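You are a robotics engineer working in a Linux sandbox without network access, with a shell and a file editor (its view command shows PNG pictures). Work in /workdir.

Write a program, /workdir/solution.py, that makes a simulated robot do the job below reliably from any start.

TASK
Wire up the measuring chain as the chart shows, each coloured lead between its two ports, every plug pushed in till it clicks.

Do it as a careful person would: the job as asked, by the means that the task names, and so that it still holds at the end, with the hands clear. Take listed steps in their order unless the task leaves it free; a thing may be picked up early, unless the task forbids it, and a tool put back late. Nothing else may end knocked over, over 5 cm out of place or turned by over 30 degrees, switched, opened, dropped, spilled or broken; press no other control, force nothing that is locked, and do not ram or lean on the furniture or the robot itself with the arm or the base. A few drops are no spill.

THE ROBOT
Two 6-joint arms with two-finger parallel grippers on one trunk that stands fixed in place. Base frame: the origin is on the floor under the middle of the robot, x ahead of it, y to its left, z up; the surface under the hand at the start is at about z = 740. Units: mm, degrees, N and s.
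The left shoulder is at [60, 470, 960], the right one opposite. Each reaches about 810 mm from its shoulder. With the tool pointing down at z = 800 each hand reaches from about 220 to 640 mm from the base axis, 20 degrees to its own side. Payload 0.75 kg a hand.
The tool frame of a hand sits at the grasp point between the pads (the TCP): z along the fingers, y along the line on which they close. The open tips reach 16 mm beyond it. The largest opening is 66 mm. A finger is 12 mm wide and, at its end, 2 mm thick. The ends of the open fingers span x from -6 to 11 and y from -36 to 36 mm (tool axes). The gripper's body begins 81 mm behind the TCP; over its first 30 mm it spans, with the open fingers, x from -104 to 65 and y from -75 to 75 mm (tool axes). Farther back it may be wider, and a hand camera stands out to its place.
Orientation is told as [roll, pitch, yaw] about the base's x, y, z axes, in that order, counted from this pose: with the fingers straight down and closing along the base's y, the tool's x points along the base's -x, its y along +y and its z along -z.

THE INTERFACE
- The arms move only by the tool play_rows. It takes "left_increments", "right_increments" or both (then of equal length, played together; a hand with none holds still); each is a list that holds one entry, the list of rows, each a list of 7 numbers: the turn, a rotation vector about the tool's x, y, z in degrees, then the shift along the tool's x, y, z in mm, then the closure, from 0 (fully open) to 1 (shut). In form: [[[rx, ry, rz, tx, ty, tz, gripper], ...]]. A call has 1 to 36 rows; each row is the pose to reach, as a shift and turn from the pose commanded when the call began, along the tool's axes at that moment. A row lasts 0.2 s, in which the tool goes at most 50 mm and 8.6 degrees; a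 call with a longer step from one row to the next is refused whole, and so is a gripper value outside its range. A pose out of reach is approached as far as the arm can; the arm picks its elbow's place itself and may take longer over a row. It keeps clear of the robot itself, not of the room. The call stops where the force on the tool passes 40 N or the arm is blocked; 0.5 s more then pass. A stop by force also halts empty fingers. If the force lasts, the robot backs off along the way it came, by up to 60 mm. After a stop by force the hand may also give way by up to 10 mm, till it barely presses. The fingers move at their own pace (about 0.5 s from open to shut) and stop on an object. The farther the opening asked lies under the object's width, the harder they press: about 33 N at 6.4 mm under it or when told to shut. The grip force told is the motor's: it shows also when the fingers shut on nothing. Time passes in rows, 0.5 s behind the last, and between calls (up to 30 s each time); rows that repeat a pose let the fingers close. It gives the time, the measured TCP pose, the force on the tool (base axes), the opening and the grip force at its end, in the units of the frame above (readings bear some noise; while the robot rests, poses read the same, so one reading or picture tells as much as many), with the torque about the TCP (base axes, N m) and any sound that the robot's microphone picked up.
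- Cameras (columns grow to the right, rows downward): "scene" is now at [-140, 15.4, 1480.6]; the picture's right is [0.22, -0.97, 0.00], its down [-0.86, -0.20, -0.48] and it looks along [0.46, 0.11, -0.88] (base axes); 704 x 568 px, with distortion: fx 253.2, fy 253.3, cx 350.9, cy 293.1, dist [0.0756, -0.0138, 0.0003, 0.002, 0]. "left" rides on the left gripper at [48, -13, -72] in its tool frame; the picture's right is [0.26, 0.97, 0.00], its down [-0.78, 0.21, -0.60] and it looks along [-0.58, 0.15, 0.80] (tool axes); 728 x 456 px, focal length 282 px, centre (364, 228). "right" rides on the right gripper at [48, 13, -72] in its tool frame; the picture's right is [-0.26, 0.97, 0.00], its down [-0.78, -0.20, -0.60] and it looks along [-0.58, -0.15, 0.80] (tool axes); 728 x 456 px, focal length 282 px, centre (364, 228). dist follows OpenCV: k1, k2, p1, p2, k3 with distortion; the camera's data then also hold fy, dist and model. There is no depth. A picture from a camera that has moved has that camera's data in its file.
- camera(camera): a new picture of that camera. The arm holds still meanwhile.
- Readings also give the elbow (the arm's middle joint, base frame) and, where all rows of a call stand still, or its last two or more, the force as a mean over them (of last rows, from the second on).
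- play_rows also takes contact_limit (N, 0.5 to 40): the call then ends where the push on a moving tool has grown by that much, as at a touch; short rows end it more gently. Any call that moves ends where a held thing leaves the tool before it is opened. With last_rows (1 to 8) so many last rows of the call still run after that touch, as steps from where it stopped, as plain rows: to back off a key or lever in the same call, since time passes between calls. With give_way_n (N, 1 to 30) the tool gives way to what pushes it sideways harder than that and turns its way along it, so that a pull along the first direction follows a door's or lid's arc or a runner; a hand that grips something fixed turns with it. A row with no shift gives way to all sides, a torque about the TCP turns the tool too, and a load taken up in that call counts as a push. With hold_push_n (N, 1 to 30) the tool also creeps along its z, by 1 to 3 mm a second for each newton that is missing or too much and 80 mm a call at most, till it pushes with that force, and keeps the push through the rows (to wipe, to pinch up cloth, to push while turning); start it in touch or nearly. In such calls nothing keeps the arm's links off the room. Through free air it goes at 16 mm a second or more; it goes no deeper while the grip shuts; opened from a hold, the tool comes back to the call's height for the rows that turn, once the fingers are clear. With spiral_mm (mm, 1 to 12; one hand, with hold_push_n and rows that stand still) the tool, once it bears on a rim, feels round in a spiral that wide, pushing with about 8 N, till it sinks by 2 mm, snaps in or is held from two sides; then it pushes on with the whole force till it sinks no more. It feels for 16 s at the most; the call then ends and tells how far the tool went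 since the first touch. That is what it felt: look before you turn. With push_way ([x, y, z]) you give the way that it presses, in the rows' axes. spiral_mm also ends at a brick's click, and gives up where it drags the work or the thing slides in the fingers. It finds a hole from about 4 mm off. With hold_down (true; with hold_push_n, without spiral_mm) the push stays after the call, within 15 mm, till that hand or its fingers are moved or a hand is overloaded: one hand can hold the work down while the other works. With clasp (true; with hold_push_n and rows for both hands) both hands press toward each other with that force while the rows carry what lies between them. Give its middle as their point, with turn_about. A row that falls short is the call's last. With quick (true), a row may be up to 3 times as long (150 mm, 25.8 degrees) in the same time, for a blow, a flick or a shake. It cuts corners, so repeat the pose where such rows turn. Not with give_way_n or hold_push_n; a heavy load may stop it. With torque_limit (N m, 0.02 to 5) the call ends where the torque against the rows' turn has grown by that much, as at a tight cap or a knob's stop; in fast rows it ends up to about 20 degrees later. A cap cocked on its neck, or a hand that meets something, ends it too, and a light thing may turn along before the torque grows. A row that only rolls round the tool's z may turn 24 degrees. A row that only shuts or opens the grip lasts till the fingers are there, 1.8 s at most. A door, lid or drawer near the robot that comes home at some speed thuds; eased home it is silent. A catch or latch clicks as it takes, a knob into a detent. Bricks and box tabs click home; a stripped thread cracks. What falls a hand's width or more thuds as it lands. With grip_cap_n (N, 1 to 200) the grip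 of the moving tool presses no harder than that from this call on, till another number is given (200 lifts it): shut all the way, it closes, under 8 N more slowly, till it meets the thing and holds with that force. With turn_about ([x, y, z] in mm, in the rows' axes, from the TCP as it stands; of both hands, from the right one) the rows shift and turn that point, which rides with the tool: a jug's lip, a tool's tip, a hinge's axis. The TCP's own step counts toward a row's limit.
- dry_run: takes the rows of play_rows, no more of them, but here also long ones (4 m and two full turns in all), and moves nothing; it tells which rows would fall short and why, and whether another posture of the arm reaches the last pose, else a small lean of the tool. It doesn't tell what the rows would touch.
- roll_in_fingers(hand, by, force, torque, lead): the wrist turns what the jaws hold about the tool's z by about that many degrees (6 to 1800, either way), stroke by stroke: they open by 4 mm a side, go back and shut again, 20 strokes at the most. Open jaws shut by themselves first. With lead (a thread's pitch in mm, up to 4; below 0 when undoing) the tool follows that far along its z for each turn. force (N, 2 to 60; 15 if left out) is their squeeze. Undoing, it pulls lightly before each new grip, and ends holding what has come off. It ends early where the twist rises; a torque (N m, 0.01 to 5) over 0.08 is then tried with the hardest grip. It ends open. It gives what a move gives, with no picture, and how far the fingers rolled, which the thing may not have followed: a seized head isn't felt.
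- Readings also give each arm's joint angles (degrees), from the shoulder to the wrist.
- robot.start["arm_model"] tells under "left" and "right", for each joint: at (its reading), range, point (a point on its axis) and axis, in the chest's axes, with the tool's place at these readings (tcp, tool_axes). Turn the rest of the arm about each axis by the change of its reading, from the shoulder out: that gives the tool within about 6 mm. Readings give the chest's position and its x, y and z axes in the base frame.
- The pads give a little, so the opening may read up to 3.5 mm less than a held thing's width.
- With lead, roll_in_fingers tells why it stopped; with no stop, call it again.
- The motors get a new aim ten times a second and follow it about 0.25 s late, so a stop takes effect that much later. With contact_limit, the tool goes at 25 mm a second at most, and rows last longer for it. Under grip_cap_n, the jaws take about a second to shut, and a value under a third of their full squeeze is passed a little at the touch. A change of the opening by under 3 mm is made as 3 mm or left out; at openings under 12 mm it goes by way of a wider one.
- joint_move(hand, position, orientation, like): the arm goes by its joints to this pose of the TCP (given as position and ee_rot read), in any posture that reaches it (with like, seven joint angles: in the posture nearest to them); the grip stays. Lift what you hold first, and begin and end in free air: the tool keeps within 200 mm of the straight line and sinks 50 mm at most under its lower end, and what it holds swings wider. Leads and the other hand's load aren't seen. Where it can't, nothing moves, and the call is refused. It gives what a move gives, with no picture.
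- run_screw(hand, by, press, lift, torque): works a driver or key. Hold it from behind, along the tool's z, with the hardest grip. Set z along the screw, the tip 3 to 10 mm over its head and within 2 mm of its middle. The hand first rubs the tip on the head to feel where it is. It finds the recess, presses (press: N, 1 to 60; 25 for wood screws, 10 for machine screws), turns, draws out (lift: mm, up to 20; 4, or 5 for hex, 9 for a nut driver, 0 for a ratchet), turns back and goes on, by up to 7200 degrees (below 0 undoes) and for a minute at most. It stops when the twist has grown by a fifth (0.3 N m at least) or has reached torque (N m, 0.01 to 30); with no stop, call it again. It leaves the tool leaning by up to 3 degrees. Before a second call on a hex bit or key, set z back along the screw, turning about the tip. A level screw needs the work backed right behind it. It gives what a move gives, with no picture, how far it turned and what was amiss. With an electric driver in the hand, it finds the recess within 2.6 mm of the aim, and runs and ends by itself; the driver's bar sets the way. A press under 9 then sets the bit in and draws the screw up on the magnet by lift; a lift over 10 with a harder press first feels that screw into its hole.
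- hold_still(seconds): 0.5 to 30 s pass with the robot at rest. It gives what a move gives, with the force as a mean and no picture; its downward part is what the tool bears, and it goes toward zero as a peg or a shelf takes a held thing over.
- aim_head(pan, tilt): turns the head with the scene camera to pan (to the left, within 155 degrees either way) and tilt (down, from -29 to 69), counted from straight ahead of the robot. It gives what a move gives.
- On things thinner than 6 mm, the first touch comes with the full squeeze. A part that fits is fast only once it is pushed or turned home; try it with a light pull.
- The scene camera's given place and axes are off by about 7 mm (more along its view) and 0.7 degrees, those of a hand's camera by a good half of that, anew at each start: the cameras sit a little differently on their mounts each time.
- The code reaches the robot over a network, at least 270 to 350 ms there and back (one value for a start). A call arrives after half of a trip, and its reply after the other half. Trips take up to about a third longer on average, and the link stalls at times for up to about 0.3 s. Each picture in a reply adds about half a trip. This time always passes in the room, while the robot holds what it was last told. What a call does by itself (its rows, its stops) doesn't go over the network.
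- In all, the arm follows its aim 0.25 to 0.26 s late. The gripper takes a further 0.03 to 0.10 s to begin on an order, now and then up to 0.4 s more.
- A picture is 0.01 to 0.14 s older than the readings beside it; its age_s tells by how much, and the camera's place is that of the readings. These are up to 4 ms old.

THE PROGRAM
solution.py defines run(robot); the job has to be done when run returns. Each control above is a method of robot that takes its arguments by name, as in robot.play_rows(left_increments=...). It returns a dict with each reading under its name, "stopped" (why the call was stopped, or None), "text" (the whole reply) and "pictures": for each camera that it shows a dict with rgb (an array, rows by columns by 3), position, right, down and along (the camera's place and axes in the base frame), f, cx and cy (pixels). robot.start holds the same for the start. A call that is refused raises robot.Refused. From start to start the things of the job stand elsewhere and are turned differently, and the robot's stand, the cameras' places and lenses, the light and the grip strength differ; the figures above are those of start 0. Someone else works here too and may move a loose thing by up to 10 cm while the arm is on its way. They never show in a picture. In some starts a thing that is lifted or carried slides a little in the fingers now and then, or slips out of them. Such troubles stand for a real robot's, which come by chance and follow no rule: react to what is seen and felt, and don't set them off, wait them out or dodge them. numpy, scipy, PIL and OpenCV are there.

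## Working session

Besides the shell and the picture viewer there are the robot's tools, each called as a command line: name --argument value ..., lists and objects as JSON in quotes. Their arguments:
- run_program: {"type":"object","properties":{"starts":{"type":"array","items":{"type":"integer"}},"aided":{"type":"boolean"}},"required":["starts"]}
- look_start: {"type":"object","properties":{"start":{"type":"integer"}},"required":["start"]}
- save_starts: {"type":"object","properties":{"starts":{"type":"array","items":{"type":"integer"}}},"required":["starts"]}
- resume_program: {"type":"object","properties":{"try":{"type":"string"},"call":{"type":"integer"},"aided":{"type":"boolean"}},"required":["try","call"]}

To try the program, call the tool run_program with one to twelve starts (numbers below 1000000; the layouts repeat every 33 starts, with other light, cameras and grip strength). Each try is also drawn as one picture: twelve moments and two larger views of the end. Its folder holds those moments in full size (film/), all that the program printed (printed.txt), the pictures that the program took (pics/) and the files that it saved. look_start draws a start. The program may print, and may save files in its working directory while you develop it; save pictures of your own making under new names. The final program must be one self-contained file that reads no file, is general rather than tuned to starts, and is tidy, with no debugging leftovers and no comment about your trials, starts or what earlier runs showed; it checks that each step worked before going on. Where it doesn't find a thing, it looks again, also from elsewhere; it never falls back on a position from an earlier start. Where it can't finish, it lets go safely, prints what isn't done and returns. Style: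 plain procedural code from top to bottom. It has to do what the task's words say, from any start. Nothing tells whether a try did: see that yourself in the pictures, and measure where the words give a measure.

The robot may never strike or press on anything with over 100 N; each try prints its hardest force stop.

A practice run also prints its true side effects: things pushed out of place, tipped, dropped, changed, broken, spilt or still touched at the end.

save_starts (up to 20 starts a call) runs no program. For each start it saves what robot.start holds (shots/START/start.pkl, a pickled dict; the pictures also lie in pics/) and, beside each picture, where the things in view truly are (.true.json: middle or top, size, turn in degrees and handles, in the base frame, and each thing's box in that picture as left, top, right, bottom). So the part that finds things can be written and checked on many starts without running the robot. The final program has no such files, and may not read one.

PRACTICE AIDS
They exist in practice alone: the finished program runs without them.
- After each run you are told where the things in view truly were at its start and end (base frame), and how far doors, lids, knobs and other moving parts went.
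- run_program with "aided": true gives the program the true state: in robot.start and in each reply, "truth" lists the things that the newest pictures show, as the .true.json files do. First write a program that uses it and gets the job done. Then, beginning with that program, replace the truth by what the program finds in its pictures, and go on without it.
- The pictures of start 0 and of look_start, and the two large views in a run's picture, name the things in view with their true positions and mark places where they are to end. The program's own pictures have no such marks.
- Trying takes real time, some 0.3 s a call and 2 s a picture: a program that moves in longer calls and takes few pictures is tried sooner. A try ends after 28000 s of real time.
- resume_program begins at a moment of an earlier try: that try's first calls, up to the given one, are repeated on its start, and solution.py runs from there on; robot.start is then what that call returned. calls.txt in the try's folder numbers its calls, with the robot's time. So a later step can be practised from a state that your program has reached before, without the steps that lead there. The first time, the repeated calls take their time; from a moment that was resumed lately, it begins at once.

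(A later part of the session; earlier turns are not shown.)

View /workdir/v/a.png

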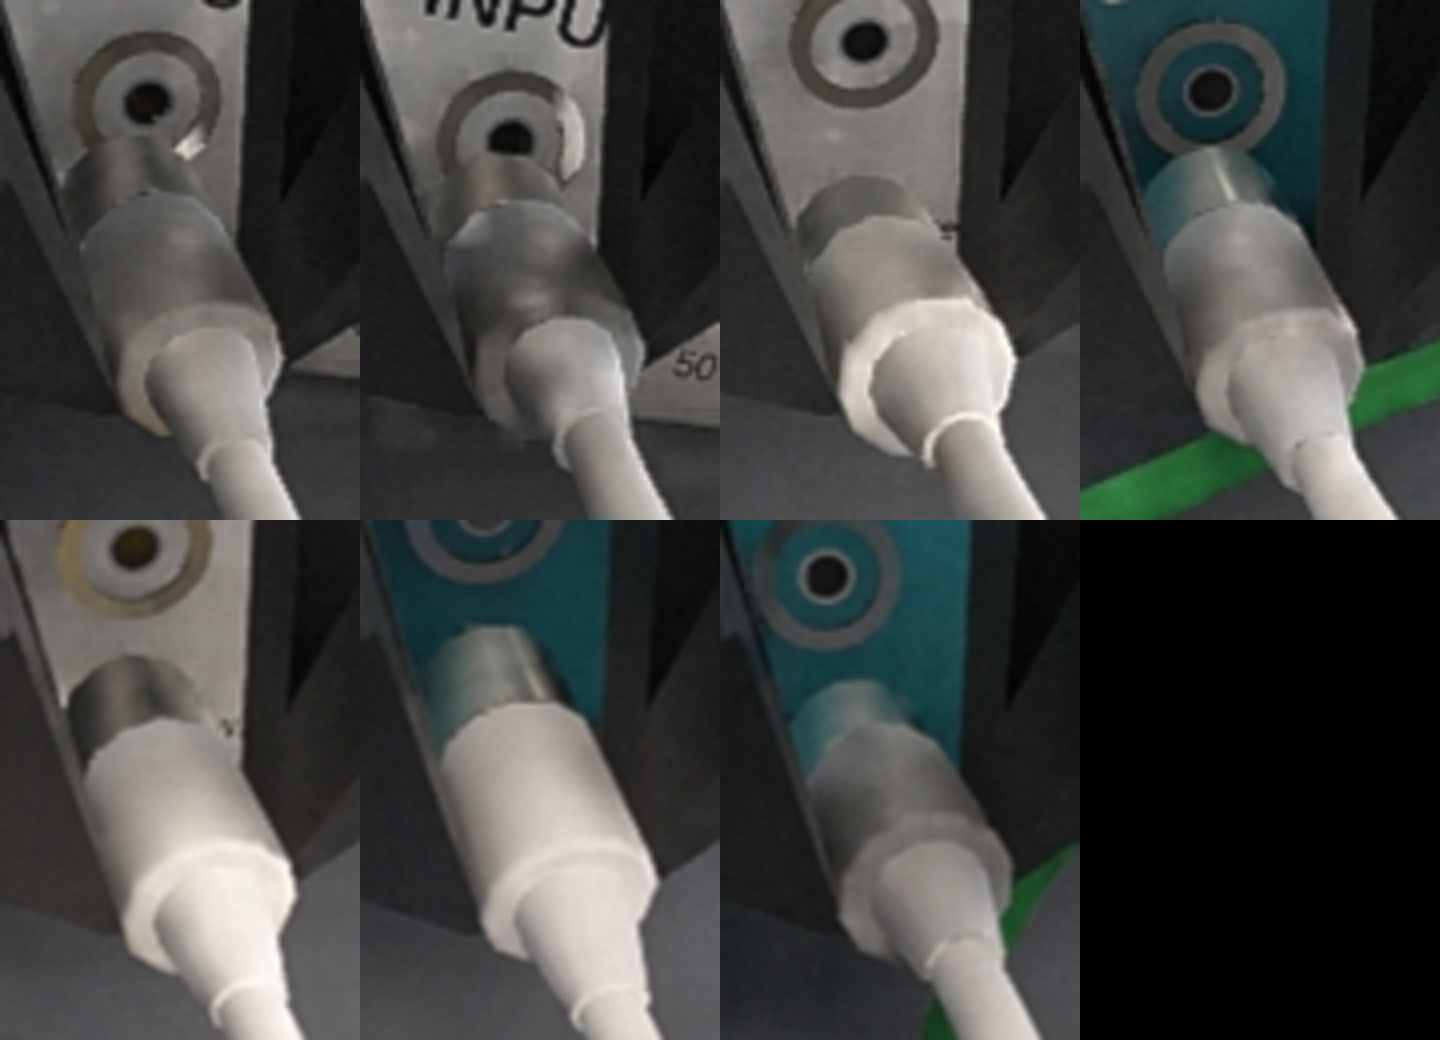

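```bash
cd /workdir && cat build.sh && wc -l src/*.py && cat src/10_base.py src/15_room.py src/20_motion.py
```

```text
cat src/[0-9]*.py > core.py
  207 src/10_base.py
   52 src/15_room.py
  153 src/20_motion.py
  124 src/30_row.py
   48 src/35_survey.py
  201 src/40_plugs.py
   83 src/45_table.py
  268 src/50_plan.py
  179 src/60_handle.py
   23 src/70_run.py
 1338 total
"""Wire up the measuring chain: five coaxial leads, ten plugs, two arms."""
import cv2
import numpy as np
from scipy.optimize import least_squares
from scipy.spatial.transform import Rotation

HANDS = ("left", "right")
SIDE = {"left": 1.0, "right": -1.0}
OTHER = {"left": "right", "right": "left"}
UP = np.array([0.0, 0.0, 1.0])

# The arm: link lengths, and how far each joint trails its aim through friction (degrees).
UPPER_ARM, FOREARM, HAND_LENGTH = 305.94, 300.0, 200.0
FULL_OPENING = 66.0

# Corners of a finger in tool axes, tip first; y counts from the pad's face.
FINGER = np.array([[x, y, z] for z, xs, ys in ((16, (-1.7, 8.5), (0, 2.2)), (-39.5, (-24, 18.5), (2, 18)), (-53.5, (-31, 25), (3, 24)),
                                               (-78, (-31, 21), (4, 24))) for x in xs for y in ys], float)

# The instruments from left to right with their heights. The row's frame has its origin on the
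# table in the middle of the front faces: x into the boxes, y to the left, z up.
TABLE_Z = 740.0
BOXES = {"mains network": 122, "high pass filter": 80, "pulse limiter": 80,
         "preamplifier": 85, "step attenuator": 82, "test receiver": 132}
BOX_PITCH, BOX_WIDTH, BOX_DEPTH = 140.0, 120.0, 160.0
BOX_Y = {name: (2.5 - i) * BOX_PITCH for i, name in enumerate(BOXES)}
PORT_OFFSET, PORT_HEIGHT = 31.0, 40.0
PORTS = np.array([[0.0, y + side * PORT_OFFSET, PORT_HEIGHT] for y in BOX_Y.values() for side in (1, -1)])

# The chart: each lead runs from one instrument's OUTPUT (its right port) to another's INPUT (its left port).
CHART = {"red": ("mains network", "pulse limiter"), "yellow": ("pulse limiter", "high pass filter"),
         "green": ("high pass filter", "step attenuator"), "blue": ("step attenuator", "preamplifier"),
         "white": ("preamplifier", "test receiver")}
LEAD_PORTS = {colour: sorted([2 * list(BOXES).index(source) + 1, 2 * list(BOXES).index(sink)]) for colour, (source, sink) in CHART.items()}

state = {}


# ---------------------------------------------------------------- geometry

def unit(v):
    return v / np.linalg.norm(v, axis=-1, keepdims=True)


def turn(axis, degrees):
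    """Rotation about the x (0), y (1) or z (2) axis."""
    c, s = np.cos(np.radians(degrees)), np.sin(np.radians(degrees))
    j, k = (axis + 1) % 3, (axis + 2) % 3
    matrix = np.eye(3)
    matrix[j, j], matrix[k, k], matrix[k, j], matrix[j, k] = c, c, s, -s
    return matrix


def tool_axes(yaw, lean, roll=0.0):
    """Axes of a tool that faces along yaw, its fingers leaning forward, rolled about that heading."""
    return turn(2, yaw) @ turn(0, roll) @ turn(1, -lean) @ np.diag([-1.0, 1.0, -1.0])


def from_rotvec(degrees):
    return cv2.Rodrigues(np.radians(np.asarray(degrees, float)))[0]


def to_rotvec(matrix):
    return Rotation.from_matrix(matrix).as_rotvec(degrees=True)


def shoulder(hand):
    return np.array([60.0, 470.0 * SIDE[hand], 960.0])


def forward(hand, q):
    """Place and axes of the tool at the joint angles q."""
    upper = turn(2, q[0]) @ turn(1, q[1])
    fore = upper @ turn(1, q[2])
    axes = fore @ turn(2, q[3]) @ turn(1, q[4]) @ turn(2, q[5])
    return shoulder(hand) + UPPER_ARM * upper[:, 2] + FOREARM * fore[:, 2] + HAND_LENGTH * axes[:, 2], axes


def inverse(hand, place, axes):
    """Joint angles, elbow up, that give this place and axes."""
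    w = place - HAND_LENGTH * axes[:, 2] - shoulder(hand)
    bend = np.arccos(np.clip((w @ w - UPPER_ARM ** 2 - FOREARM ** 2) / (2 * UPPER_ARM * FOREARM), -1, 1))
    lift = np.arctan2(np.hypot(w[0], w[1]), w[2]) - np.arctan2(FOREARM * np.sin(bend), UPPER_ARM + FOREARM * np.cos(bend))
    arm = np.degrees([np.arctan2(w[1], w[0]), lift, bend])
    m = (turn(2, arm[0]) @ turn(1, arm[1] + arm[2])).T @ axes
    wrist = np.degrees([np.arctan2(m[1, 2], m[0, 2]), np.arccos(np.clip(m[2, 2], -1, 1)), np.arctan2(m[2, 1], -m[2, 0])])
    return np.concatenate([arm, wrist])


def from_row(points, row=None):
    x, y, yaw = state["row"] if row is None else row
    return np.asarray(points, float) @ turn(2, yaw).T + [x, y, TABLE_Z]


def to_row(points):
    x, y, yaw = state["row"]
    return (np.asarray(points, float) - [x, y, TABLE_Z]) @ turn(2, yaw)


# ---------------------------------------------------------------- readings and pictures

def read_pose(hand):
    """Place and axes of the tool as the motors tell them."""
    roll, pitch, yaw = state["reply"][hand + "_ee_rot"]
    return np.array(state["reply"][hand + "_position"], float), turn(2, yaw) @ turn(1, pitch) @ turn(0, roll) @ tool_axes(0, 0)


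def corrected(hand, joints, errors=None):
    """True place and axes of the tool at these motor angles.

    errors: six joint offsets, the camera's shift and turn on its mount, the shoulder's shift."""
    errors = state["errors"][hand] if errors is None else errors
    place, axes = forward(hand, joints + errors[:6])
    return place + errors[12:], axes


def motor_angles(hand, place, axes):
    errors = state["errors"][hand]
    return inverse(hand, place - errors[12:], axes) - errors[:6]


def read_joints(hand):
    return inverse(hand, *read_pose(hand))


def true_pose(hand):
    return corrected(hand, read_joints(hand))


def picture_axes(picture):
    u, _, vt = np.linalg.svd(np.array([picture["right"], picture["down"], picture["along"]], float).T)
    return u @ vt


def camera_on_tool(hand, errors=None):
    errors = state["errors"][hand] if errors is None else errors
    place, axes = state["mount"][hand]
    return place + errors[6:9], from_rotvec(errors[9:12]) @ axes


def camera_pose(view, errors=None):
    """Place and axes of the camera that took a view."""
    if view["camera"] == "scene":
        return view["place"], view["axes"]
    place, axes = corrected(view["camera"], view["joints"], errors)
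    offset, tilt = camera_on_tool(view["camera"], errors)
    return place + axes @ offset, axes @ tilt


def project(view, points, pose=None):
    """Pixels at which points appear; points behind the camera land far outside."""
    place, axes = camera_pose(view) if pose is None else pose
    local = (points - place) @ axes
    flat = local[..., :2] / np.maximum(local[..., 2:], 1e-3)
    if view["dist"] is not None:
        r2 = np.minimum(np.sum(flat ** 2, axis=-1, keepdims=True), 4.0)
        flat = flat * (1 + view["dist"][0] * r2 + view["dist"][1] * r2 ** 2)
    return np.clip(flat * view["f"] + view["centre"], -3e4, 3e4)


def sample(image, pixels):
    """Values of an image at an array of pixel positions, zero outside it."""
    grid = np.asarray(pixels, np.float32)
    shape = grid.shape[:-1]
    grid = grid.reshape(-1, shape[-1], 2)
    parts = [cv2.remap(image, grid[i:i + 30000], None, cv2.INTER_LINEAR) for i in range(0, len(grid), 30000)]
    return np.concatenate(parts).reshape(shape + image.shape[2:])


def make_view(camera, picture):
    view = {"camera": camera, "rgb": np.asarray(picture["rgb"], np.uint8), "f": picture["f"], "dist": picture.get("dist"),
            "centre": np.array([picture["cx"], picture["cy"]]) - 0.5}
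    if camera == "scene":
        view.update(place=np.array(picture["position"], float), axes=picture_axes(picture))
    else:
        view.update(joints=read_joints(camera), opening=state["reply"][camera + "_width"])
    return view


def call(control, **arguments):
    """Use one of the robot's controls, keep its readings and count the clicks that it heard."""
    reply = getattr(state["robot"], control)(**arguments)
    if "left_position" in reply:
        state["reply"] = reply
    state["clicks"] += any(word in str(reply.get("heard")) for word in ("snap", "click"))
    return reply


def look(camera):
    return make_view(camera, call("camera", camera=camera)["pictures"][camera])


def begin(robot):
    state.clear()
    state.update(robot=robot, reply=robot.start, errors={}, mount={}, aim={}, goal={}, closure={}, grey={}, sightings=[],
                 clicks=0, seated=set(), doubtful=set(), failures=[], meant={})
    for hand in HANDS:
        place, axes = read_pose(hand)
        picture = robot.start["pictures"].get(hand) or call("camera", camera=hand)["pictures"][hand]
        state["mount"][hand] = (axes.T @ (np.array(picture["position"]) - place), axes.T @ picture_axes(picture))
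        state["errors"][hand] = np.zeros(15)
        state["aim"][hand] = (place, axes)
        state["goal"][hand] = np.zeros(6)
        state["goal"][hand] = present_pose(hand)
        state["closure"][hand] = 0.0


# ---------------------------------------------------------------- keeping clear

def frame_points(corners, spacing=14.0):
    """Points along the edges of a solid with eight corners, ordered as nested loops over its three axes."""
    edges = [(i, i | bit) for i in range(8) for bit in (1, 2, 4) if not i & bit]
    return np.concatenate([np.linspace(corners[i], corners[j], int(np.linalg.norm(corners[i] - corners[j]) / spacing) + 2) for i, j in edges])


def block_points(xs, ys, zs):
    return frame_points(np.array([[x, y, z] for x in xs for y in ys for z in zs], float))


FINGER_POINTS = np.concatenate([frame_points(FINGER[i:i + 8], 10.0) for i in (0, 4, 8)])
PALM_POINTS = np.concatenate([block_points((-31, 21), (-76, 76), (-110, -78)), block_points((-104, -30), (-22, 22), (-125, -84)),
                              block_points((-124, -60), (-22, 22), (-142, -100)), block_points((20, 65), (-26, 26), (-104, -76)),
                              block_points((-38, 38), (-42, 42), (-215, -110))])
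STAND_EDGE, STAND_TOP = 160.0, 834.0


def finger_points(opening):
    points = FINGER_POINTS + [0, opening / 2, 0]
    return np.concatenate([points, points * [1, -1, 1]])


def room_distance(points):
    """Distance of each point from the instruments, the plugs in them, the chart and the robot's stand."""
    local = to_row(points)
    number = np.clip(np.round(2.5 - local[..., 1] / BOX_PITCH), 0, 5).astype(int)
    distance = np.hypot(np.maximum(points[..., 0] - STAND_EDGE, 0), np.maximum(points[..., 2] - STAND_TOP, 0))
    for index in (number, np.maximum(number - 1, 0), np.minimum(number + 1, 5)):
        gaps = [-local[..., 0], np.abs(local[..., 1] - (2.5 - index) * BOX_PITCH) - BOX_WIDTH / 2, local[..., 2] - np.array(list(BOXES.values()))[index]]
        distance = np.minimum(distance, np.linalg.norm(np.maximum(gaps, 0), axis=0))
    for port in state["seated"]:
        offset = local - PORTS[port]
        offset[..., 0] = np.minimum(offset[..., 0] + 42, 0)
        distance = np.minimum(distance, np.linalg.norm(offset, axis=-1) - 8)
    return np.minimum(distance, 190 - local[..., 0])


def clearance(hand, joints, opening):
    """Least distance of the hand and the forearm from the fixed things; the fingers may come down to the table."""
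    place, axes = corrected(hand, joints)
    palm = PALM_POINTS @ axes.T + place
    fingers = finger_points(opening) @ axes.T + place
    elbow = shoulder(hand) + UPPER_ARM * (turn(2, joints[0]) @ turn(1, joints[1]))[:, 2]
    forearm = np.linspace(place - HAND_LENGTH * axes[:, 2], elbow, 8)
    place, axes = forward(hand, joints)
    believed = np.concatenate([PALM_POINTS, finger_points(FULL_OPENING)]) @ axes.T + place
    guard = np.maximum(believed[:, 0] - STAND_EDGE, believed[:, 2] - STAND_TOP).min() - 10
    return min(room_distance(np.concatenate([palm, fingers])).min(), palm[:, 2].min() - TABLE_Z - 20, room_distance(forearm).min() - 45, guard)


# ---------------------------------------------------------------- moving
# A pose is [x, y, z, yaw, lean, roll] of the true tool.

LAG_RISING = np.array([0.28, 0.36, 0.45, 0.0, 0.0, 0.0])
LAG_FALLING = np.array([-0.24, -0.70, -0.32, 0.0, 0.0, 0.0])
JOINT_LOW = np.array([-150.0, -88.0, 16.0, -160.0, 16.0, -171.0])
JOINT_HIGH = np.array([150.0, 79.0, 163.0, 160.0, 122.0, 171.0])


def pose_joints(hand, pose):
    return motor_angles(hand, pose[:3], tool_axes(*pose[3:]))


def present_pose(hand):
    place, axes = true_pose(hand)
    yaw, roll, pitch = Rotation.from_matrix(axes @ tool_axes(0, 0)).as_euler("ZXY", degrees=True)
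    return np.array([*place, yaw + 360 * np.round((state["goal"][hand][3] - yaw) / 360), -pitch, roll])


def reachable(hand, pose, spare=0.0):
    q = pose_joints(hand, pose)
    return bool(np.all(q > JOINT_LOW + spare) and np.all(q < JOINT_HIGH - spare))


def play(hand, aims, closure=None, **options):
    """Send motor poses as rows; returns why the robot did not play them all, or None."""
    if closure is not None:
        state["closure"][hand] = closure
    for first in range(0, len(aims), 36):
        place, axes = state["aim"][hand]
        part = aims[first:first + 36]
        rows = [[*map(float, to_rotvec(axes.T @ a)), *map(float, axes.T @ (p - place)), float(state["closure"][hand])] for p, a in part]
        reply = call("play_rows", **{hand + "_increments": [rows]}, **options)
        state["aim"][hand] = part[-1]
        short = "out of reach" in reply["text"]
        if short or reply["stopped"]:
            state["aim"][hand] = read_pose(hand)
            if not reply["stopped"]:
                call("joint_move", hand=hand, position=reply[hand + "_position"], orientation=reply[hand + "_ee_rot"], like=reply[hand + "_joint angles"])
            state["goal"][hand] = present_pose(hand)
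            return reply["stopped"] or "out of reach"
    return None


def straight_path(hand, poses, step, swing):
    """Joint angles along straight lines through the poses."""
    path = []
    for a, b in zip(poses, poses[1:]):
        count = int(np.ceil(max(np.linalg.norm(b[:3] - a[:3]) / step, np.sum(np.abs(b[3:] - a[3:])) / swing, 1)))
        path += [pose_joints(hand, a + (b - a) * k / count) for k in range(1, count + 1)]
    return path


def joint_path(hand, poses, step, swing):
    """Joint angles that change evenly from pose to pose."""
    path = []
    for a, b in zip(poses, poses[1:]):
        start, end = pose_joints(hand, a), pose_joints(hand, b)
        count = int(np.ceil(max(np.linalg.norm(b[:3] - a[:3]) / step, np.max(np.abs(end - start)) / swing, 1)))
        path += [start + (end - start) * k / count for k in range(1, count + 1)]
    return path


def play_joints(hand, path, rest=2, closure=None, **options):
    """Send joint angles as aims, with rows in between where a step is too long for one."""
    aims = [state["aim"][hand]]
    for joints in path:
        (start, start_axes), (place, axes) = aims[-1], forward(hand, joints)
        rotvec = to_rotvec(start_axes.T @ axes)
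        count = int(np.ceil(max(np.linalg.norm(place - start) / 48, np.linalg.norm(rotvec) / 8.3, 1)))
        aims += [(start + (place - start) * k / count, start_axes @ from_rotvec(rotvec * k / count)) for k in range(1, count + 1)]
    return play(hand, aims[1:] + aims[-1:] * rest, closure, **options)


def aimed_joints(hand):
    return inverse(hand, *state["aim"][hand])


def follow(hand, path, **options):
    """Go along joint angles, each joint aiming ahead by what friction holds it back."""
    follower = read_joints(hand)
    lag = np.clip(aimed_joints(hand) - follower, 1.6 * LAG_FALLING, 1.6 * LAG_RISING)
    aims = []
    for joints in path:
        lag = np.where(joints - follower > 0.06, np.maximum(lag, LAG_RISING), np.where(joints - follower < -0.06, np.minimum(lag, LAG_FALLING), lag))
        follower = np.where(np.abs(joints - follower) > 0.06, joints, follower)
        aims.append(joints + lag)
    return play_joints(hand, aims, **options)


def move(hand, *poses, step=30.0, swing=7.0, route=straight_path, **options):
    poses = [state["goal"][hand]] + [np.array(pose, float) for pose in poses]
    state["goal"][hand] = poses[-1]
    return follow(hand, route(hand, poses, step, swing), **options)


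def run_in(hand, start, end, point, tolerance):
    """Run from start to end until a point of the tool arrives on that line; returns how far the joints have to aim ahead."""
    first, last = pose_joints(hand, start), pose_joints(hand, end)
    way = unit(end[:3] - start[:3])
    lag = np.where(last > first, LAG_RISING, LAG_FALLING)
    slack = np.where(last > first, LAG_FALLING, LAG_RISING) - lag
    state["goal"][hand] = end
    for _ in range(4):
        back = np.linspace(aimed_joints(hand), first + lag + slack, 5)[1:]
        if play_joints(hand, [*back, back[-1], *(np.linspace(first, last, 7)[1:] + lag)]):
            return None
        place, axes = true_pose(hand)
        miss = place + axes @ point - end[:3] - tool_axes(*end[3:]) @ point
        lag = lag + 0.7 * (last - read_joints(hand))
        if np.linalg.norm(np.cross(miss, way)) < tolerance and abs(miss @ way) < 2:
            break
    return lag


def is_clear(hand, poses, opening, margin, route=straight_path):
    """Whether the arm can go through the poses in one posture, keeping that margin from the fixed things."""
    if not all(reachable(hand, pose, 2) for pose in poses):
        return False
    path = np.array([pose_joints(hand, poses[0])] + route(hand, poses, 25, 10))
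    if np.any(path < JOINT_LOW) or np.any(path > JOINT_HIGH) or np.any(np.abs(np.diff(path, axis=0)) > 30):
        return False
    return all(clearance(hand, joints, opening) > margin for joints in path)


def raised(pose, height):
    return pose + [0, 0, height, 0, 0, 0]


def travel(hand, pose, **options):
    """Take the empty hand to a pose well above the table, if need be by way of a higher one."""
    start = state["goal"][hand]
    ways = [[pose]] + [[row_pose(-170, y * SIDE[hand] - state["row"][1], 230, yaw, 10), pose] for y in (200, 350) for yaw in (0, pose[3])]
    for margin in (25, 10, 0):
        for way in ways:
            low = min(forward(hand, joints)[0][2] for joints in joint_path(hand, [start] + way, 40, 15))
            if low > min(start[2], pose[2]) - 30 and is_clear(hand, [start] + way, FULL_OPENING / 2, margin, joint_path):
                return move(hand, *way, route=joint_path, step=40, **options)
    return move(hand, *ways[1], route=joint_path, **options)


def set_grip(hand, opening):
    return play(hand, [state["aim"][hand]] * 2, 1 - opening / FULL_OPENING)


def row_pose(x, y, z, yaw, lean, roll=0.0):
    return np.array([*from_row([x, y, z]), yaw + state["row"][2], lean, roll])


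def parking_pose(hand):
    return np.array([270.0, 440.0 * SIDE[hand], 1010.0, -20.0 * SIDE[hand], 10.0, 0.0])
```

```bash
cd /workdir && cat src/30_row.py src/35_survey.py src/40_plugs.py
```

```text
# ---------------------------------------------------------------- the instruments and their ports

def hue_map(rgb, hue, width):
    """How well each pixel shows a strong colour of this hue, from 0 to 1."""
    hsv = cv2.cvtColor(rgb.astype(np.float32) / 255, cv2.COLOR_RGB2HSV)
    off = np.abs((hsv[..., 0] - hue + 180) % 360 - 180)
    return (np.clip(2 - 2 * off / width, 0, 1) * np.clip(hsv[..., 1] * 5 - 1.5, 0, 1) * (hsv[..., 2] > 0.08)).astype(np.float32)


def find_row(view):
    """Rough pose of the row from its orange and teal boxes in a scene view, and how well they fit."""
    maps = {"pulse limiter": hue_map(view["rgb"], 24, 18), "preamplifier": hue_map(view["rgb"], 187, 22)}
    across = np.linspace(-54, 54, 7)
    inside = np.array([[0, y, z] for y in across for z in (5, 12, 20, 75)] + [[x, y, 82] for y in across for x in (30, 55)])
    outside = np.array([[-x, y, 0] for y in across for x in (5, 12, 20, 40)] + [[0, y, z] for y in (-76, -66, 66, 76) for z in (5, 20, 40)])
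    best, fit = np.array([520.0, 0.0, 0.0]), 0.0
    for reach, step, yaws in ((200, 8, (-12, -6, 0, 6, 12)), (12, 1.5, (-3, 0, 3))):
        span = np.arange(-reach, reach + 1, step)
        shifts = np.array([[x, y, 0.0] for x in span for y in span])
        start, fit = best, -np.inf
        for yaw in yaws:
            score = -0.01 * abs(start[2] + yaw)
            for name, colour in maps.items():
                for points, weight in ((inside, 0.5), (outside, -0.5)):
                    placed = from_row(points + [0, BOX_Y[name], 0], start + [0, 0, yaw]) + shifts[:, None]
                    score = score + weight * sample(colour, project(view, placed)).mean(axis=1)
            if score.max() > fit:
                best, fit = start + shifts[score.argmax()] + [0, 0, yaw], score.max()
    return best, fit


def ring_response(patch, scale):
    """How much the surroundings of each pixel of a square-on patch look like a port's rings and dot."""
    smooth = cv2.GaussianBlur(np.log(patch.astype(np.float32) + 25), (0, 0), 0.3 * scale)
    slope = (cv2.Sobel(smooth, -1, 1, 0) + 1j * cv2.Sobel(smooth, -1, 0, 1)) * scale / 8
    strength = np.sum(np.abs(slope) ** 2, axis=2)
    field = np.sum(slope ** 2, axis=2) / (strength + 0.05 * np.sqrt(strength) + 0.002)
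    span = np.arange(-int(13 * scale), int(13 * scale) + 1) / scale
    offset = span[None, :] + 1j * span[:, None]
    parts = []
    for radii in ((3.3,), (7.5, 10.5)):
        weight = sum(np.exp(-0.5 * ((np.abs(offset) - r) / 0.7) ** 2) for r in radii)
        kernel = weight / weight.sum() * np.exp(2j * np.angle(offset))
        parts.append(cv2.filter2D(field.real.astype(np.float32), -1, kernel.real) + cv2.filter2D(field.imag.astype(np.float32), -1, kernel.imag))
    return np.sqrt(np.maximum(parts[0], 0) * np.maximum(parts[1], 0))


def find_rings(view, centre, half_width, half_height, scale):
    """Ports in a window on the front faces, as points of the row's frame, best first."""
    y, z = np.meshgrid(np.arange(-half_width, half_width, 1 / scale), np.arange(-half_height, half_height, 1 / scale))
    grid = centre + np.dstack([0 * y, y, z])
    response = ring_response(sample(view["rgb"], project(view, from_row(grid))), scale)
    peaks = (response == cv2.dilate(response, np.ones((15, 15)))) & (response > 0.27)
    margin = int(10 * scale)
    found = []
    for i, j in np.argwhere(peaks[margin:-margin, margin:-margin]) + margin:
        shift = [(a - c) / (2 * (a - 2 * b + c) - 1e-9) for a, b, c in (response[i, j - 1:j + 2], response[i - 1:i + 2, j])]
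        found.append((response[i, j], grid[i, j] + np.array([0, *shift]) / scale))
    return [point for _, point in sorted(found, key=lambda item: -item[0])]


def ports_in_sight(view):
    place = to_row(camera_pose(view)[0])
    pixels = project(view, from_row(PORTS))
    inside = np.all((pixels > 15) & (pixels < np.array(view["rgb"].shape[1::-1]) - 15), axis=1)
    distance = np.linalg.norm(PORTS - place, axis=1)
    return np.flatnonzero(inside & (distance < 380) & (-place[0] > 0.5 * distance))


def add_sighting(view, pairs):
    if pairs:
        numbers, points = zip(*pairs)
        state["sightings"].append({"camera": view["camera"], "joints": view["joints"], "f": view["f"], "dist": None, "centre": view["centre"],
                                   "ports": np.array(numbers), "pixels": project(view, from_row(points))})
    return len(pairs)


def sight_ports_roughly(view):
    """Match the rings in a view with the ports while the arm's offsets are still unknown."""
    rings = np.array(find_rings(view, np.array([0, to_row(camera_pose(view)[0])[1], PORT_HEIGHT]), 260, 80, 2.0)[:12]).reshape(-1, 3)
    seen, model = rings[:, 1] + 1j * rings[:, 2], PORTS[:, 1] + 1j * PORTS[:, 2]
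    best, best_score = [], 2.0
    for a, b in ((a, b) for a in seen for b in seen if b.real < a.real - 40):
        for i in np.flatnonzero(np.abs(model - a) < 65):
            for j in np.flatnonzero(np.abs(model[:] - b) < 65):
                gain = (model[j] - model[i]) / (b - a)
                if abs(gain - 1) > 0.25:
                    continue
                miss = np.abs((model[i] + gain * (seen - a))[:, None] - model)
                score = np.sum(np.maximum(1 - (miss.min(axis=1) / 5) ** 2, 0)) - abs(gain - 1)
                if score > best_score:
                    best_score, best = score, [(row.argmin(), ring) for row, ring in zip(miss, rings) if row.min() < 5]
    return add_sighting(view, best)


def sight_ports(view, reach):
    """Measure the ports of a view, each within reach of where it is expected."""
    pairs = []
    for number in ports_in_sight(view):
        pairs += [(number, ring) for ring in find_rings(view, PORTS[number], reach + 12, reach + 12, 3.0)[:1]]
    return add_sighting(view, pairs)


ERROR_SPREAD = np.array([1.2, 0.6, 0.6, 3.5, 1.5, 3.5, 2.0, 2.0, 2.0, 0.3, 0.3, 0.3, 3.0, 3.0, 3.0])


def calibrate():
    """Fit the row's pose, the joints' offsets and the cameras' mounts to all sightings; returns the typical miss in pixels."""
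    def misses(x):
        errors = dict(zip(HANDS, (x[3:18], x[18:])))
        return np.concatenate([np.zeros((0, 2))] + [project(s, from_row(PORTS[s["ports"]], x[:3]), camera_pose(s, errors[s["camera"]])) - s["pixels"]
                                                    for s in state["sightings"]])

    def residuals(x, weights):
        return np.concatenate([(misses(x) * weights).ravel(), (x[:3] - state["rough row"]) / [12, 12, 2], x[3:] / np.tile(ERROR_SPREAD, 2)])

    x = np.concatenate([state["row"]] + [state["errors"][hand] for hand in HANDS])
    for tolerance in (20.0, 3.0, 1.0):
        weights = 2 / np.sqrt(1 + np.sum(misses(x) ** 2, axis=1, keepdims=True) / tolerance ** 2)
        x = least_squares(residuals, x, args=(weights,), method="lm", max_nfev=60).x
    state["row"], state["errors"] = x[:3], dict(zip(HANDS, (x[3:18], x[18:])))
    return float(np.median(np.linalg.norm(misses(x), axis=1)))


# Views for the left hand (the right one's are mirrored): distance from the faces, y, height, yaw, lean, roll.
FIRST_VIEWS = [(150, 300, 130, -10, 50, 0), (140, 200, 170, 10, 35, 0), (150, 120, 110, -10, 50, 0)]
SURVEY_VIEWS = [(150, 125, 80, -60, 15, 20), (120, 100, 110, -30, 0, 20), (65, 100, 110, -15, 45, 0), (70, 125, 65, 45, 15, -20),
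                (150, 200, 170, 60, 45, 20), (120, 225, 140, 45, 0, 0), (65, 275, 110, 30, 45, 20), (70, 300, 65, -30, 15, 20),
                (120, 275, 140, -30, 45, -20), (65, 375, 140, 0, 30, 0)]


def survey_pose(hand, distance, y, height, yaw, lean, roll):
    side = SIDE[hand]
    pose = row_pose(-distance, side * y - state["row"][1], height, side * yaw, lean, side * roll)
    while not reachable(hand, pose, 4) and abs(pose[1]) < 450:
        pose[1] += 15 * side
    return pose


def find_instruments():
    for pan, tilt in ((0, 50), (15, 42), (-15, 58)):
        call("aim_head", pan=pan, tilt=tilt)
        row, fit = find_row(look("scene"))
        if fit > 0.5:
            state["row"] = state["rough row"] = row
            return True
    return False


def survey(hand):
    """Learn where this hand and its camera truly are from pictures of the ports; tells whether that worked."""
    views = []
    for numbers in FIRST_VIEWS:
        move(hand, survey_pose(hand, *numbers), route=joint_path, rest=3)
        views.append(look(hand))
    known = list(state["sightings"])
    if sum(sight_ports_roughly(view) > 0 for view in views) < 2:
        move(hand, parking_pose(hand), route=joint_path)
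        return False
    calibrate()
    for numbers in SURVEY_VIEWS:
        move(hand, survey_pose(hand, *numbers), route=joint_path, rest=3)
        views.append(look(hand))
        sight_ports(views[-1], 12)
        calibrate()
    state["sightings"] = known
    count = sum(sight_ports(view, 3) for view in views)
    miss = calibrate()
    move(hand, parking_pose(hand), route=joint_path)
    return count >= 20 and miss < 0.8


# ---------------------------------------------------------------- seeing plugs
# A plug is [x, y, z, yaw, pitch]: the middle of its coloured body and the way its pin points.

HUES = {"red": (2, 17), "yellow": (50, 20), "green": (132, 42), "blue": (220, 26), "white": None}
BODY_RADIUS, BODY_HALF, SLEEVE_END, PIN_END, CONE_END, CORD_RADIUS = 7.4, 8.7, 21.2, 29.2, -18.4, 3.0


def heading(plug):
    return turn(2, plug[3]) @ turn(1, -plug[4]) @ [1.0, 0, 0]


def make_plug(place, way):
    return np.array([*place, np.degrees(np.arctan2(way[1], way[0])), np.degrees(np.arcsin(np.clip(way[2], -1, 1)))])


def past_fingers(view, margin=2.0, sides=(1, -1)):
    """1 for the pixels that the camera's own fingers leave free."""
    mask = np.ones(view["rgb"].shape[:2], np.float32)
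    for side in sides:
        for piece in (FINGER[:8], FINGER[4:12]):
            grown = piece + margin * np.sign(piece - piece.mean(axis=0))
            corners = (grown + [0, view["opening"] / 2, 0]) * [1, side, 1]
            pixels = project(view, corners, camera_on_tool(view["camera"]))
            cv2.fillConvexPoly(mask, cv2.convexHull(np.clip(pixels, -3000, 3000).astype(np.int32)), 0)
    return mask


def open_table(view):
    """Pixels that show the table in front of the row, or what lies on it."""
    if "table" not in view:
        x, y = np.meshgrid(np.arange(-270.0, -2, 6), np.arange(-540.0, 560, 6))
        points = from_row(np.dstack([x, y, 0 * x]))
        mask = np.zeros(view["rgb"].shape[:2], np.uint8)
        pixels = project(view, points)
        quads = np.stack([pixels[:-1, :-1], pixels[1:, :-1], pixels[1:, 1:], pixels[:-1, 1:]], axis=2).reshape(-1, 4, 2)
        for quad in quads[np.all(np.abs(quads - view["centre"]) < 600, axis=(1, 2))]:
            cv2.fillConvexPoly(mask, quad.round().astype(np.int32), 1)
        view["table"] = mask * past_fingers(view)
    return view["table"]


def balanced(view):
    """The picture, scaled so that the table is grey with the value 1."""
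    if "balanced" not in view:
        pixels = view["rgb"][open_table(view) > 0]
        if len(pixels) > 3000:
            state["grey"][view["camera"]] = np.median(pixels, axis=0) + 1.0
        view["balanced"] = (view["rgb"] / state["grey"].get(view["camera"], np.full(3, 90.0))).astype(np.float32)
    return view["balanced"]


def colour_strength(image, colour):
    """Rises with the share of the lead's colour in a pixel of a balanced picture."""
    red, green, blue = cv2.split(image)
    high, low = np.maximum(np.maximum(red, green), blue), np.minimum(np.minimum(red, green), blue)
    if HUES[colour] is None:
        return np.maximum(low - 1.5 * (high - low), 0)
    hue, width = HUES[colour]
    off = np.abs((cv2.cvtColor(image, cv2.COLOR_RGB2HSV)[..., 0] - hue + 180) % 360 - 180)
    return (high - low) * np.clip(2.5 - 2.5 * off / width, 0, 1)


def colour_share(top, colour):
    """From 0 to 1: whether a pixel of a top view shows the lead."""
    image = top["image"]
    strength = colour_strength(image, colour)
    if HUES[colour] is not None:
        share = (strength / (top["brightness"] + 0.15) - 0.22) / 0.2
    else:
        ground = cv2.medianBlur(np.clip(np.where(top["valid"], top["brightness"], 1) * 80, 0, 255).astype(np.uint8), 37) / np.float32(80)
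        share = (strength / np.maximum(ground, 0.6) - 1.25) / 0.35
    return (np.clip(share, 0, 1) * top["valid"]).astype(np.float32)


def top_view(view, corner, size, height=BODY_RADIUS):
    """A view laid flat over the table at 1 mm a pixel: balanced colours, where they are valid and how far they were from the camera."""
    x, y = np.meshgrid(np.arange(size[0]) + corner[0], np.arange(size[1]) + corner[1])
    points = np.dstack([x, y, 0 * x + TABLE_Z + height])
    pixels = project(view, points)
    sight = points - camera_pose(view)[0]
    distance = np.linalg.norm(sight, axis=-1)
    valid = (sample(past_fingers(view), pixels) > 0.99) & (-sight[..., 2] > 0.5 * distance) & (to_row(points)[..., 0] < -height)
    image = sample(balanced(view), pixels)
    return {"corner": np.array(corner, float), "image": image, "brightness": cv2.max(cv2.max(image[..., 0], image[..., 1]), image[..., 2]),
            "valid": valid, "distance": np.where(valid, distance, np.inf)}


def plug_templates(yaw):
    """Weights on a top view: for the colour of body and cone and its lack round them, and for the sleeve's place."""
    x, y = np.meshgrid(np.arange(-30.0, 31), np.arange(-30.0, 31))
    along = x * np.cos(np.radians(yaw)) + y * np.sin(np.radians(yaw))
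    aside = np.abs(y * np.cos(np.radians(yaw)) - x * np.sin(np.radians(yaw)))
    body, cone, flanks, sleeve = [(part / part.sum()).astype(np.float32) for part in (
        (np.abs(along) < 7.5) & (aside < 6.5), (along < -9) & (along > -25) & (aside < 2.5),
        ((np.abs(along) < 10) & (aside > 10.5) & (aside < 14)) | ((along < -14) & (along > -25) & (aside > 7.5) & (aside < 12)),
        (along > 12.5) & (along < 25) & (aside < 7))]
    return body + 0.5 * cone - 0.6 * flanks - 0.5 * sleeve, sleeve


PLUG_TEMPLATES = {yaw: plug_templates(yaw) for yaw in range(0, 360, 10)}


def spot_plugs(top, share):
    """Places where a lead's share of a top view has the shape of a plug, as (score, plug), best first."""
    seen = top["valid"].astype(np.float32)
    thick = cv2.blur(share, (11, 11)) * (cv2.blur(seen, (21, 21)) > 0.85)
    share, seen = np.pad(share, 40), np.pad(seen, 40)
    found = []
    while thick.max() > 0.78 and len(found) < 8:
        i, j = np.unravel_index(thick.argmax(), thick.shape)
        cv2.circle(thick, (int(j), int(i)), 13, 0, -1)
        scores = np.array([cv2.matchTemplate(share[i:i + 81, j:j + 81], shape, cv2.TM_CCORR) - 0.7
                           + 0.2 * cv2.matchTemplate(seen[i:i + 81, j:j + 81], sleeve, cv2.TM_CCORR) for shape, sleeve in PLUG_TEMPLATES.values()])
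        number, k, m = np.unravel_index(scores.argmax(), scores.shape)
        found.append((float(scores.max()), np.array([*(top["corner"] + [j + m - 10, i + k - 10]), TABLE_Z + BODY_RADIUS, list(PLUG_TEMPLATES)[number], 0])))
    return distinct([item for item in found if item[0] > 0.5])


def distinct(found):
    """Of (score, plug) pairs, the best at each place."""
    kept = []
    for score, plug in sorted(found, key=lambda item: -item[0]):
        if all(np.linalg.norm(plug[:2] - other[:2]) > 13 for _, other in kept):
            kept.append((score, plug))
    return kept


def outline_rows(from_behind):
    """The edges that a plug shows: place along it, radius, angle round it, whether an arc, whether a colour ends there."""
    rows = [(s, BODY_RADIUS, side * 86, 0, 1) for s in (-7, -4.2, -1.4, 1.4, 4.2, 7) for side in (1, -1)]
    rows += [(BODY_HALF, BODY_RADIUS, angle, 1, 1) for angle in np.linspace(-60, 60, 9)]
    rows += [(s, np.interp(s, (CONE_END, -BODY_HALF), (3.3, 5.3)), side * 100, 0, 1) for s in (-15.5, -17) for side in (1, -1)]
    if from_behind:
        rows += [(-BODY_HALF, BODY_RADIUS, side * angle, 1, 1) for angle in (98, 107, 116) for side in (1, -1)]
        rows += [(s, BODY_RADIUS, angle, 1, 0) for s in (-BODY_HALF, SLEEVE_END) for angle in np.linspace(-54, 54, 7)]
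    else:
        rows += [(-BODY_HALF, BODY_RADIUS, side * angle, 1, 1) for angle in (55, 70) for side in (1, -1)]
    return np.array(rows).T[:, :, None]


def outline(plug, eye, rows):
    """Points on these edges as seen from eye, and points a little further along the edges."""
    way = heading(plug)
    near = unit(eye - plug[:3] - way * ((eye - plug[:3]) @ way))
    s, radius, angle, arc, _ = rows
    out = np.cos(np.radians(angle)) * near + np.sin(np.radians(angle)) * np.cross(way, near)
    points = plug[:3] + s * way + radius * out
    return points, points + 0.3 * np.where(arc > 0, np.cross(way, out), way)


def edge_matches(view, colour, plug, rows, reach):
    """Where the picture shows the outline's edges: normals, offsets along these, which were found, which are in sight."""
    pose = camera_pose(view)
    pixels, ahead = (project(view, points, pose) for points in outline(plug, pose[0], rows))
    tangents = unit(ahead - pixels)
    normals = tangents[:, ::-1] * [1, -1]
    inner = project(view, plug[:3] + np.where(rows[3] > 0, 0, rows[0]) * heading(plug), pose)
    normals *= np.sign(np.sum(normals * (pixels - inner), axis=1, keepdims=True))
    span = max(reach * view["f"] / np.linalg.norm(pose[0] - plug[:3]), 1.5)
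    steps = np.arange(-span - 3, span + 3.01, 0.25)
    lines = pixels[:, None] + steps[:, None] * normals[:, None]
    colours = sum(sample(balanced(view), lines + k * tangents[:, None]) for k in (-1, 0, 1)) / 3
    profile = cv2.GaussianBlur(colour_strength(colours, colour), (0, 1), 2.5)
    shades = cv2.GaussianBlur(np.log(colours + 0.2), (0, 1), 2.5)
    coloured = rows[4] > 0
    fall = np.where(coloured, profile[:, :-8] - profile[:, 8:], np.linalg.norm(shades[:, :-8] - shades[:, 8:], axis=2))[:, 8:-8]
    best = np.argmax(fall * (1 - 0.4 * (steps[12:-12] / span) ** 2), axis=1)
    index = np.arange(len(best))
    inside, outside = profile[index, best + 2], profile[index, best + 22]
    clear = np.where(coloured[:, 0], inside - outside > 0.3 * inside + 0.08, (fall[index, best] > 0.08) & (reach < 2.5))
    clear &= (best > 0) & (best < fall.shape[1] - 1)
    place, axes = corrected(view["camera"], view["joints"])
    across = np.array([pose[0] - place, plug[:3] - place]) @ axes[:, 1]
    sides = [side for side in (1, -1) if np.max(side * across + [0, BODY_RADIUS]) > view["opening"] / 2 + 3]
    in_sight = sample(past_fingers(view, 0.0, sides), pixels - normals) > 0.5
    return normals, np.sum(normals * pixels, axis=1) + steps[best + 12], clear & in_sight, in_sight


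def fit_plug(view, colour, plug, prior, reaches=(3.5, 2.0, 1.2, 0.8)):
    """Refine a plug by its outline; prior gives further residuals. Returns it with the share of its coloured edges that fit."""
    pose = camera_pose(view)
    rows = outline_rows(unit(plug[:3] - pose[0]) @ heading(plug) > 0.5)

    def misses(x):
        return np.sum(project(view, outline(x, pose[0], rows)[0], pose) * normals, axis=1) - offsets

    for reach in reaches:
        normals, offsets, found, in_sight = edge_matches(view, colour, plug, rows, reach)
        weights = found * 1.0
        for _ in range(2):
            plug = least_squares(lambda x: np.concatenate([misses(x) * weights / 0.7, prior(x)]), plug, method="lm", max_nfev=20).x
            weights = found / np.sqrt(1 + (misses(plug) / max(0.7, 0.6 * reach)) ** 2)
    coloured = rows[4, :, 0] > 0
    return plug, float(np.sum(found & coloured & (np.abs(misses(plug)) < 1.3)) / max(np.sum(in_sight & coloured), 15))


def lying(plug, spread=1.0):
    """Prior for a plug that rests on the table or on a cord."""
    return lambda x: (x - [*plug[:2], TABLE_Z + BODY_RADIUS, plug[3], 0]) / [8, 8, 1.5 * spread, 15, 3 * spread]
```

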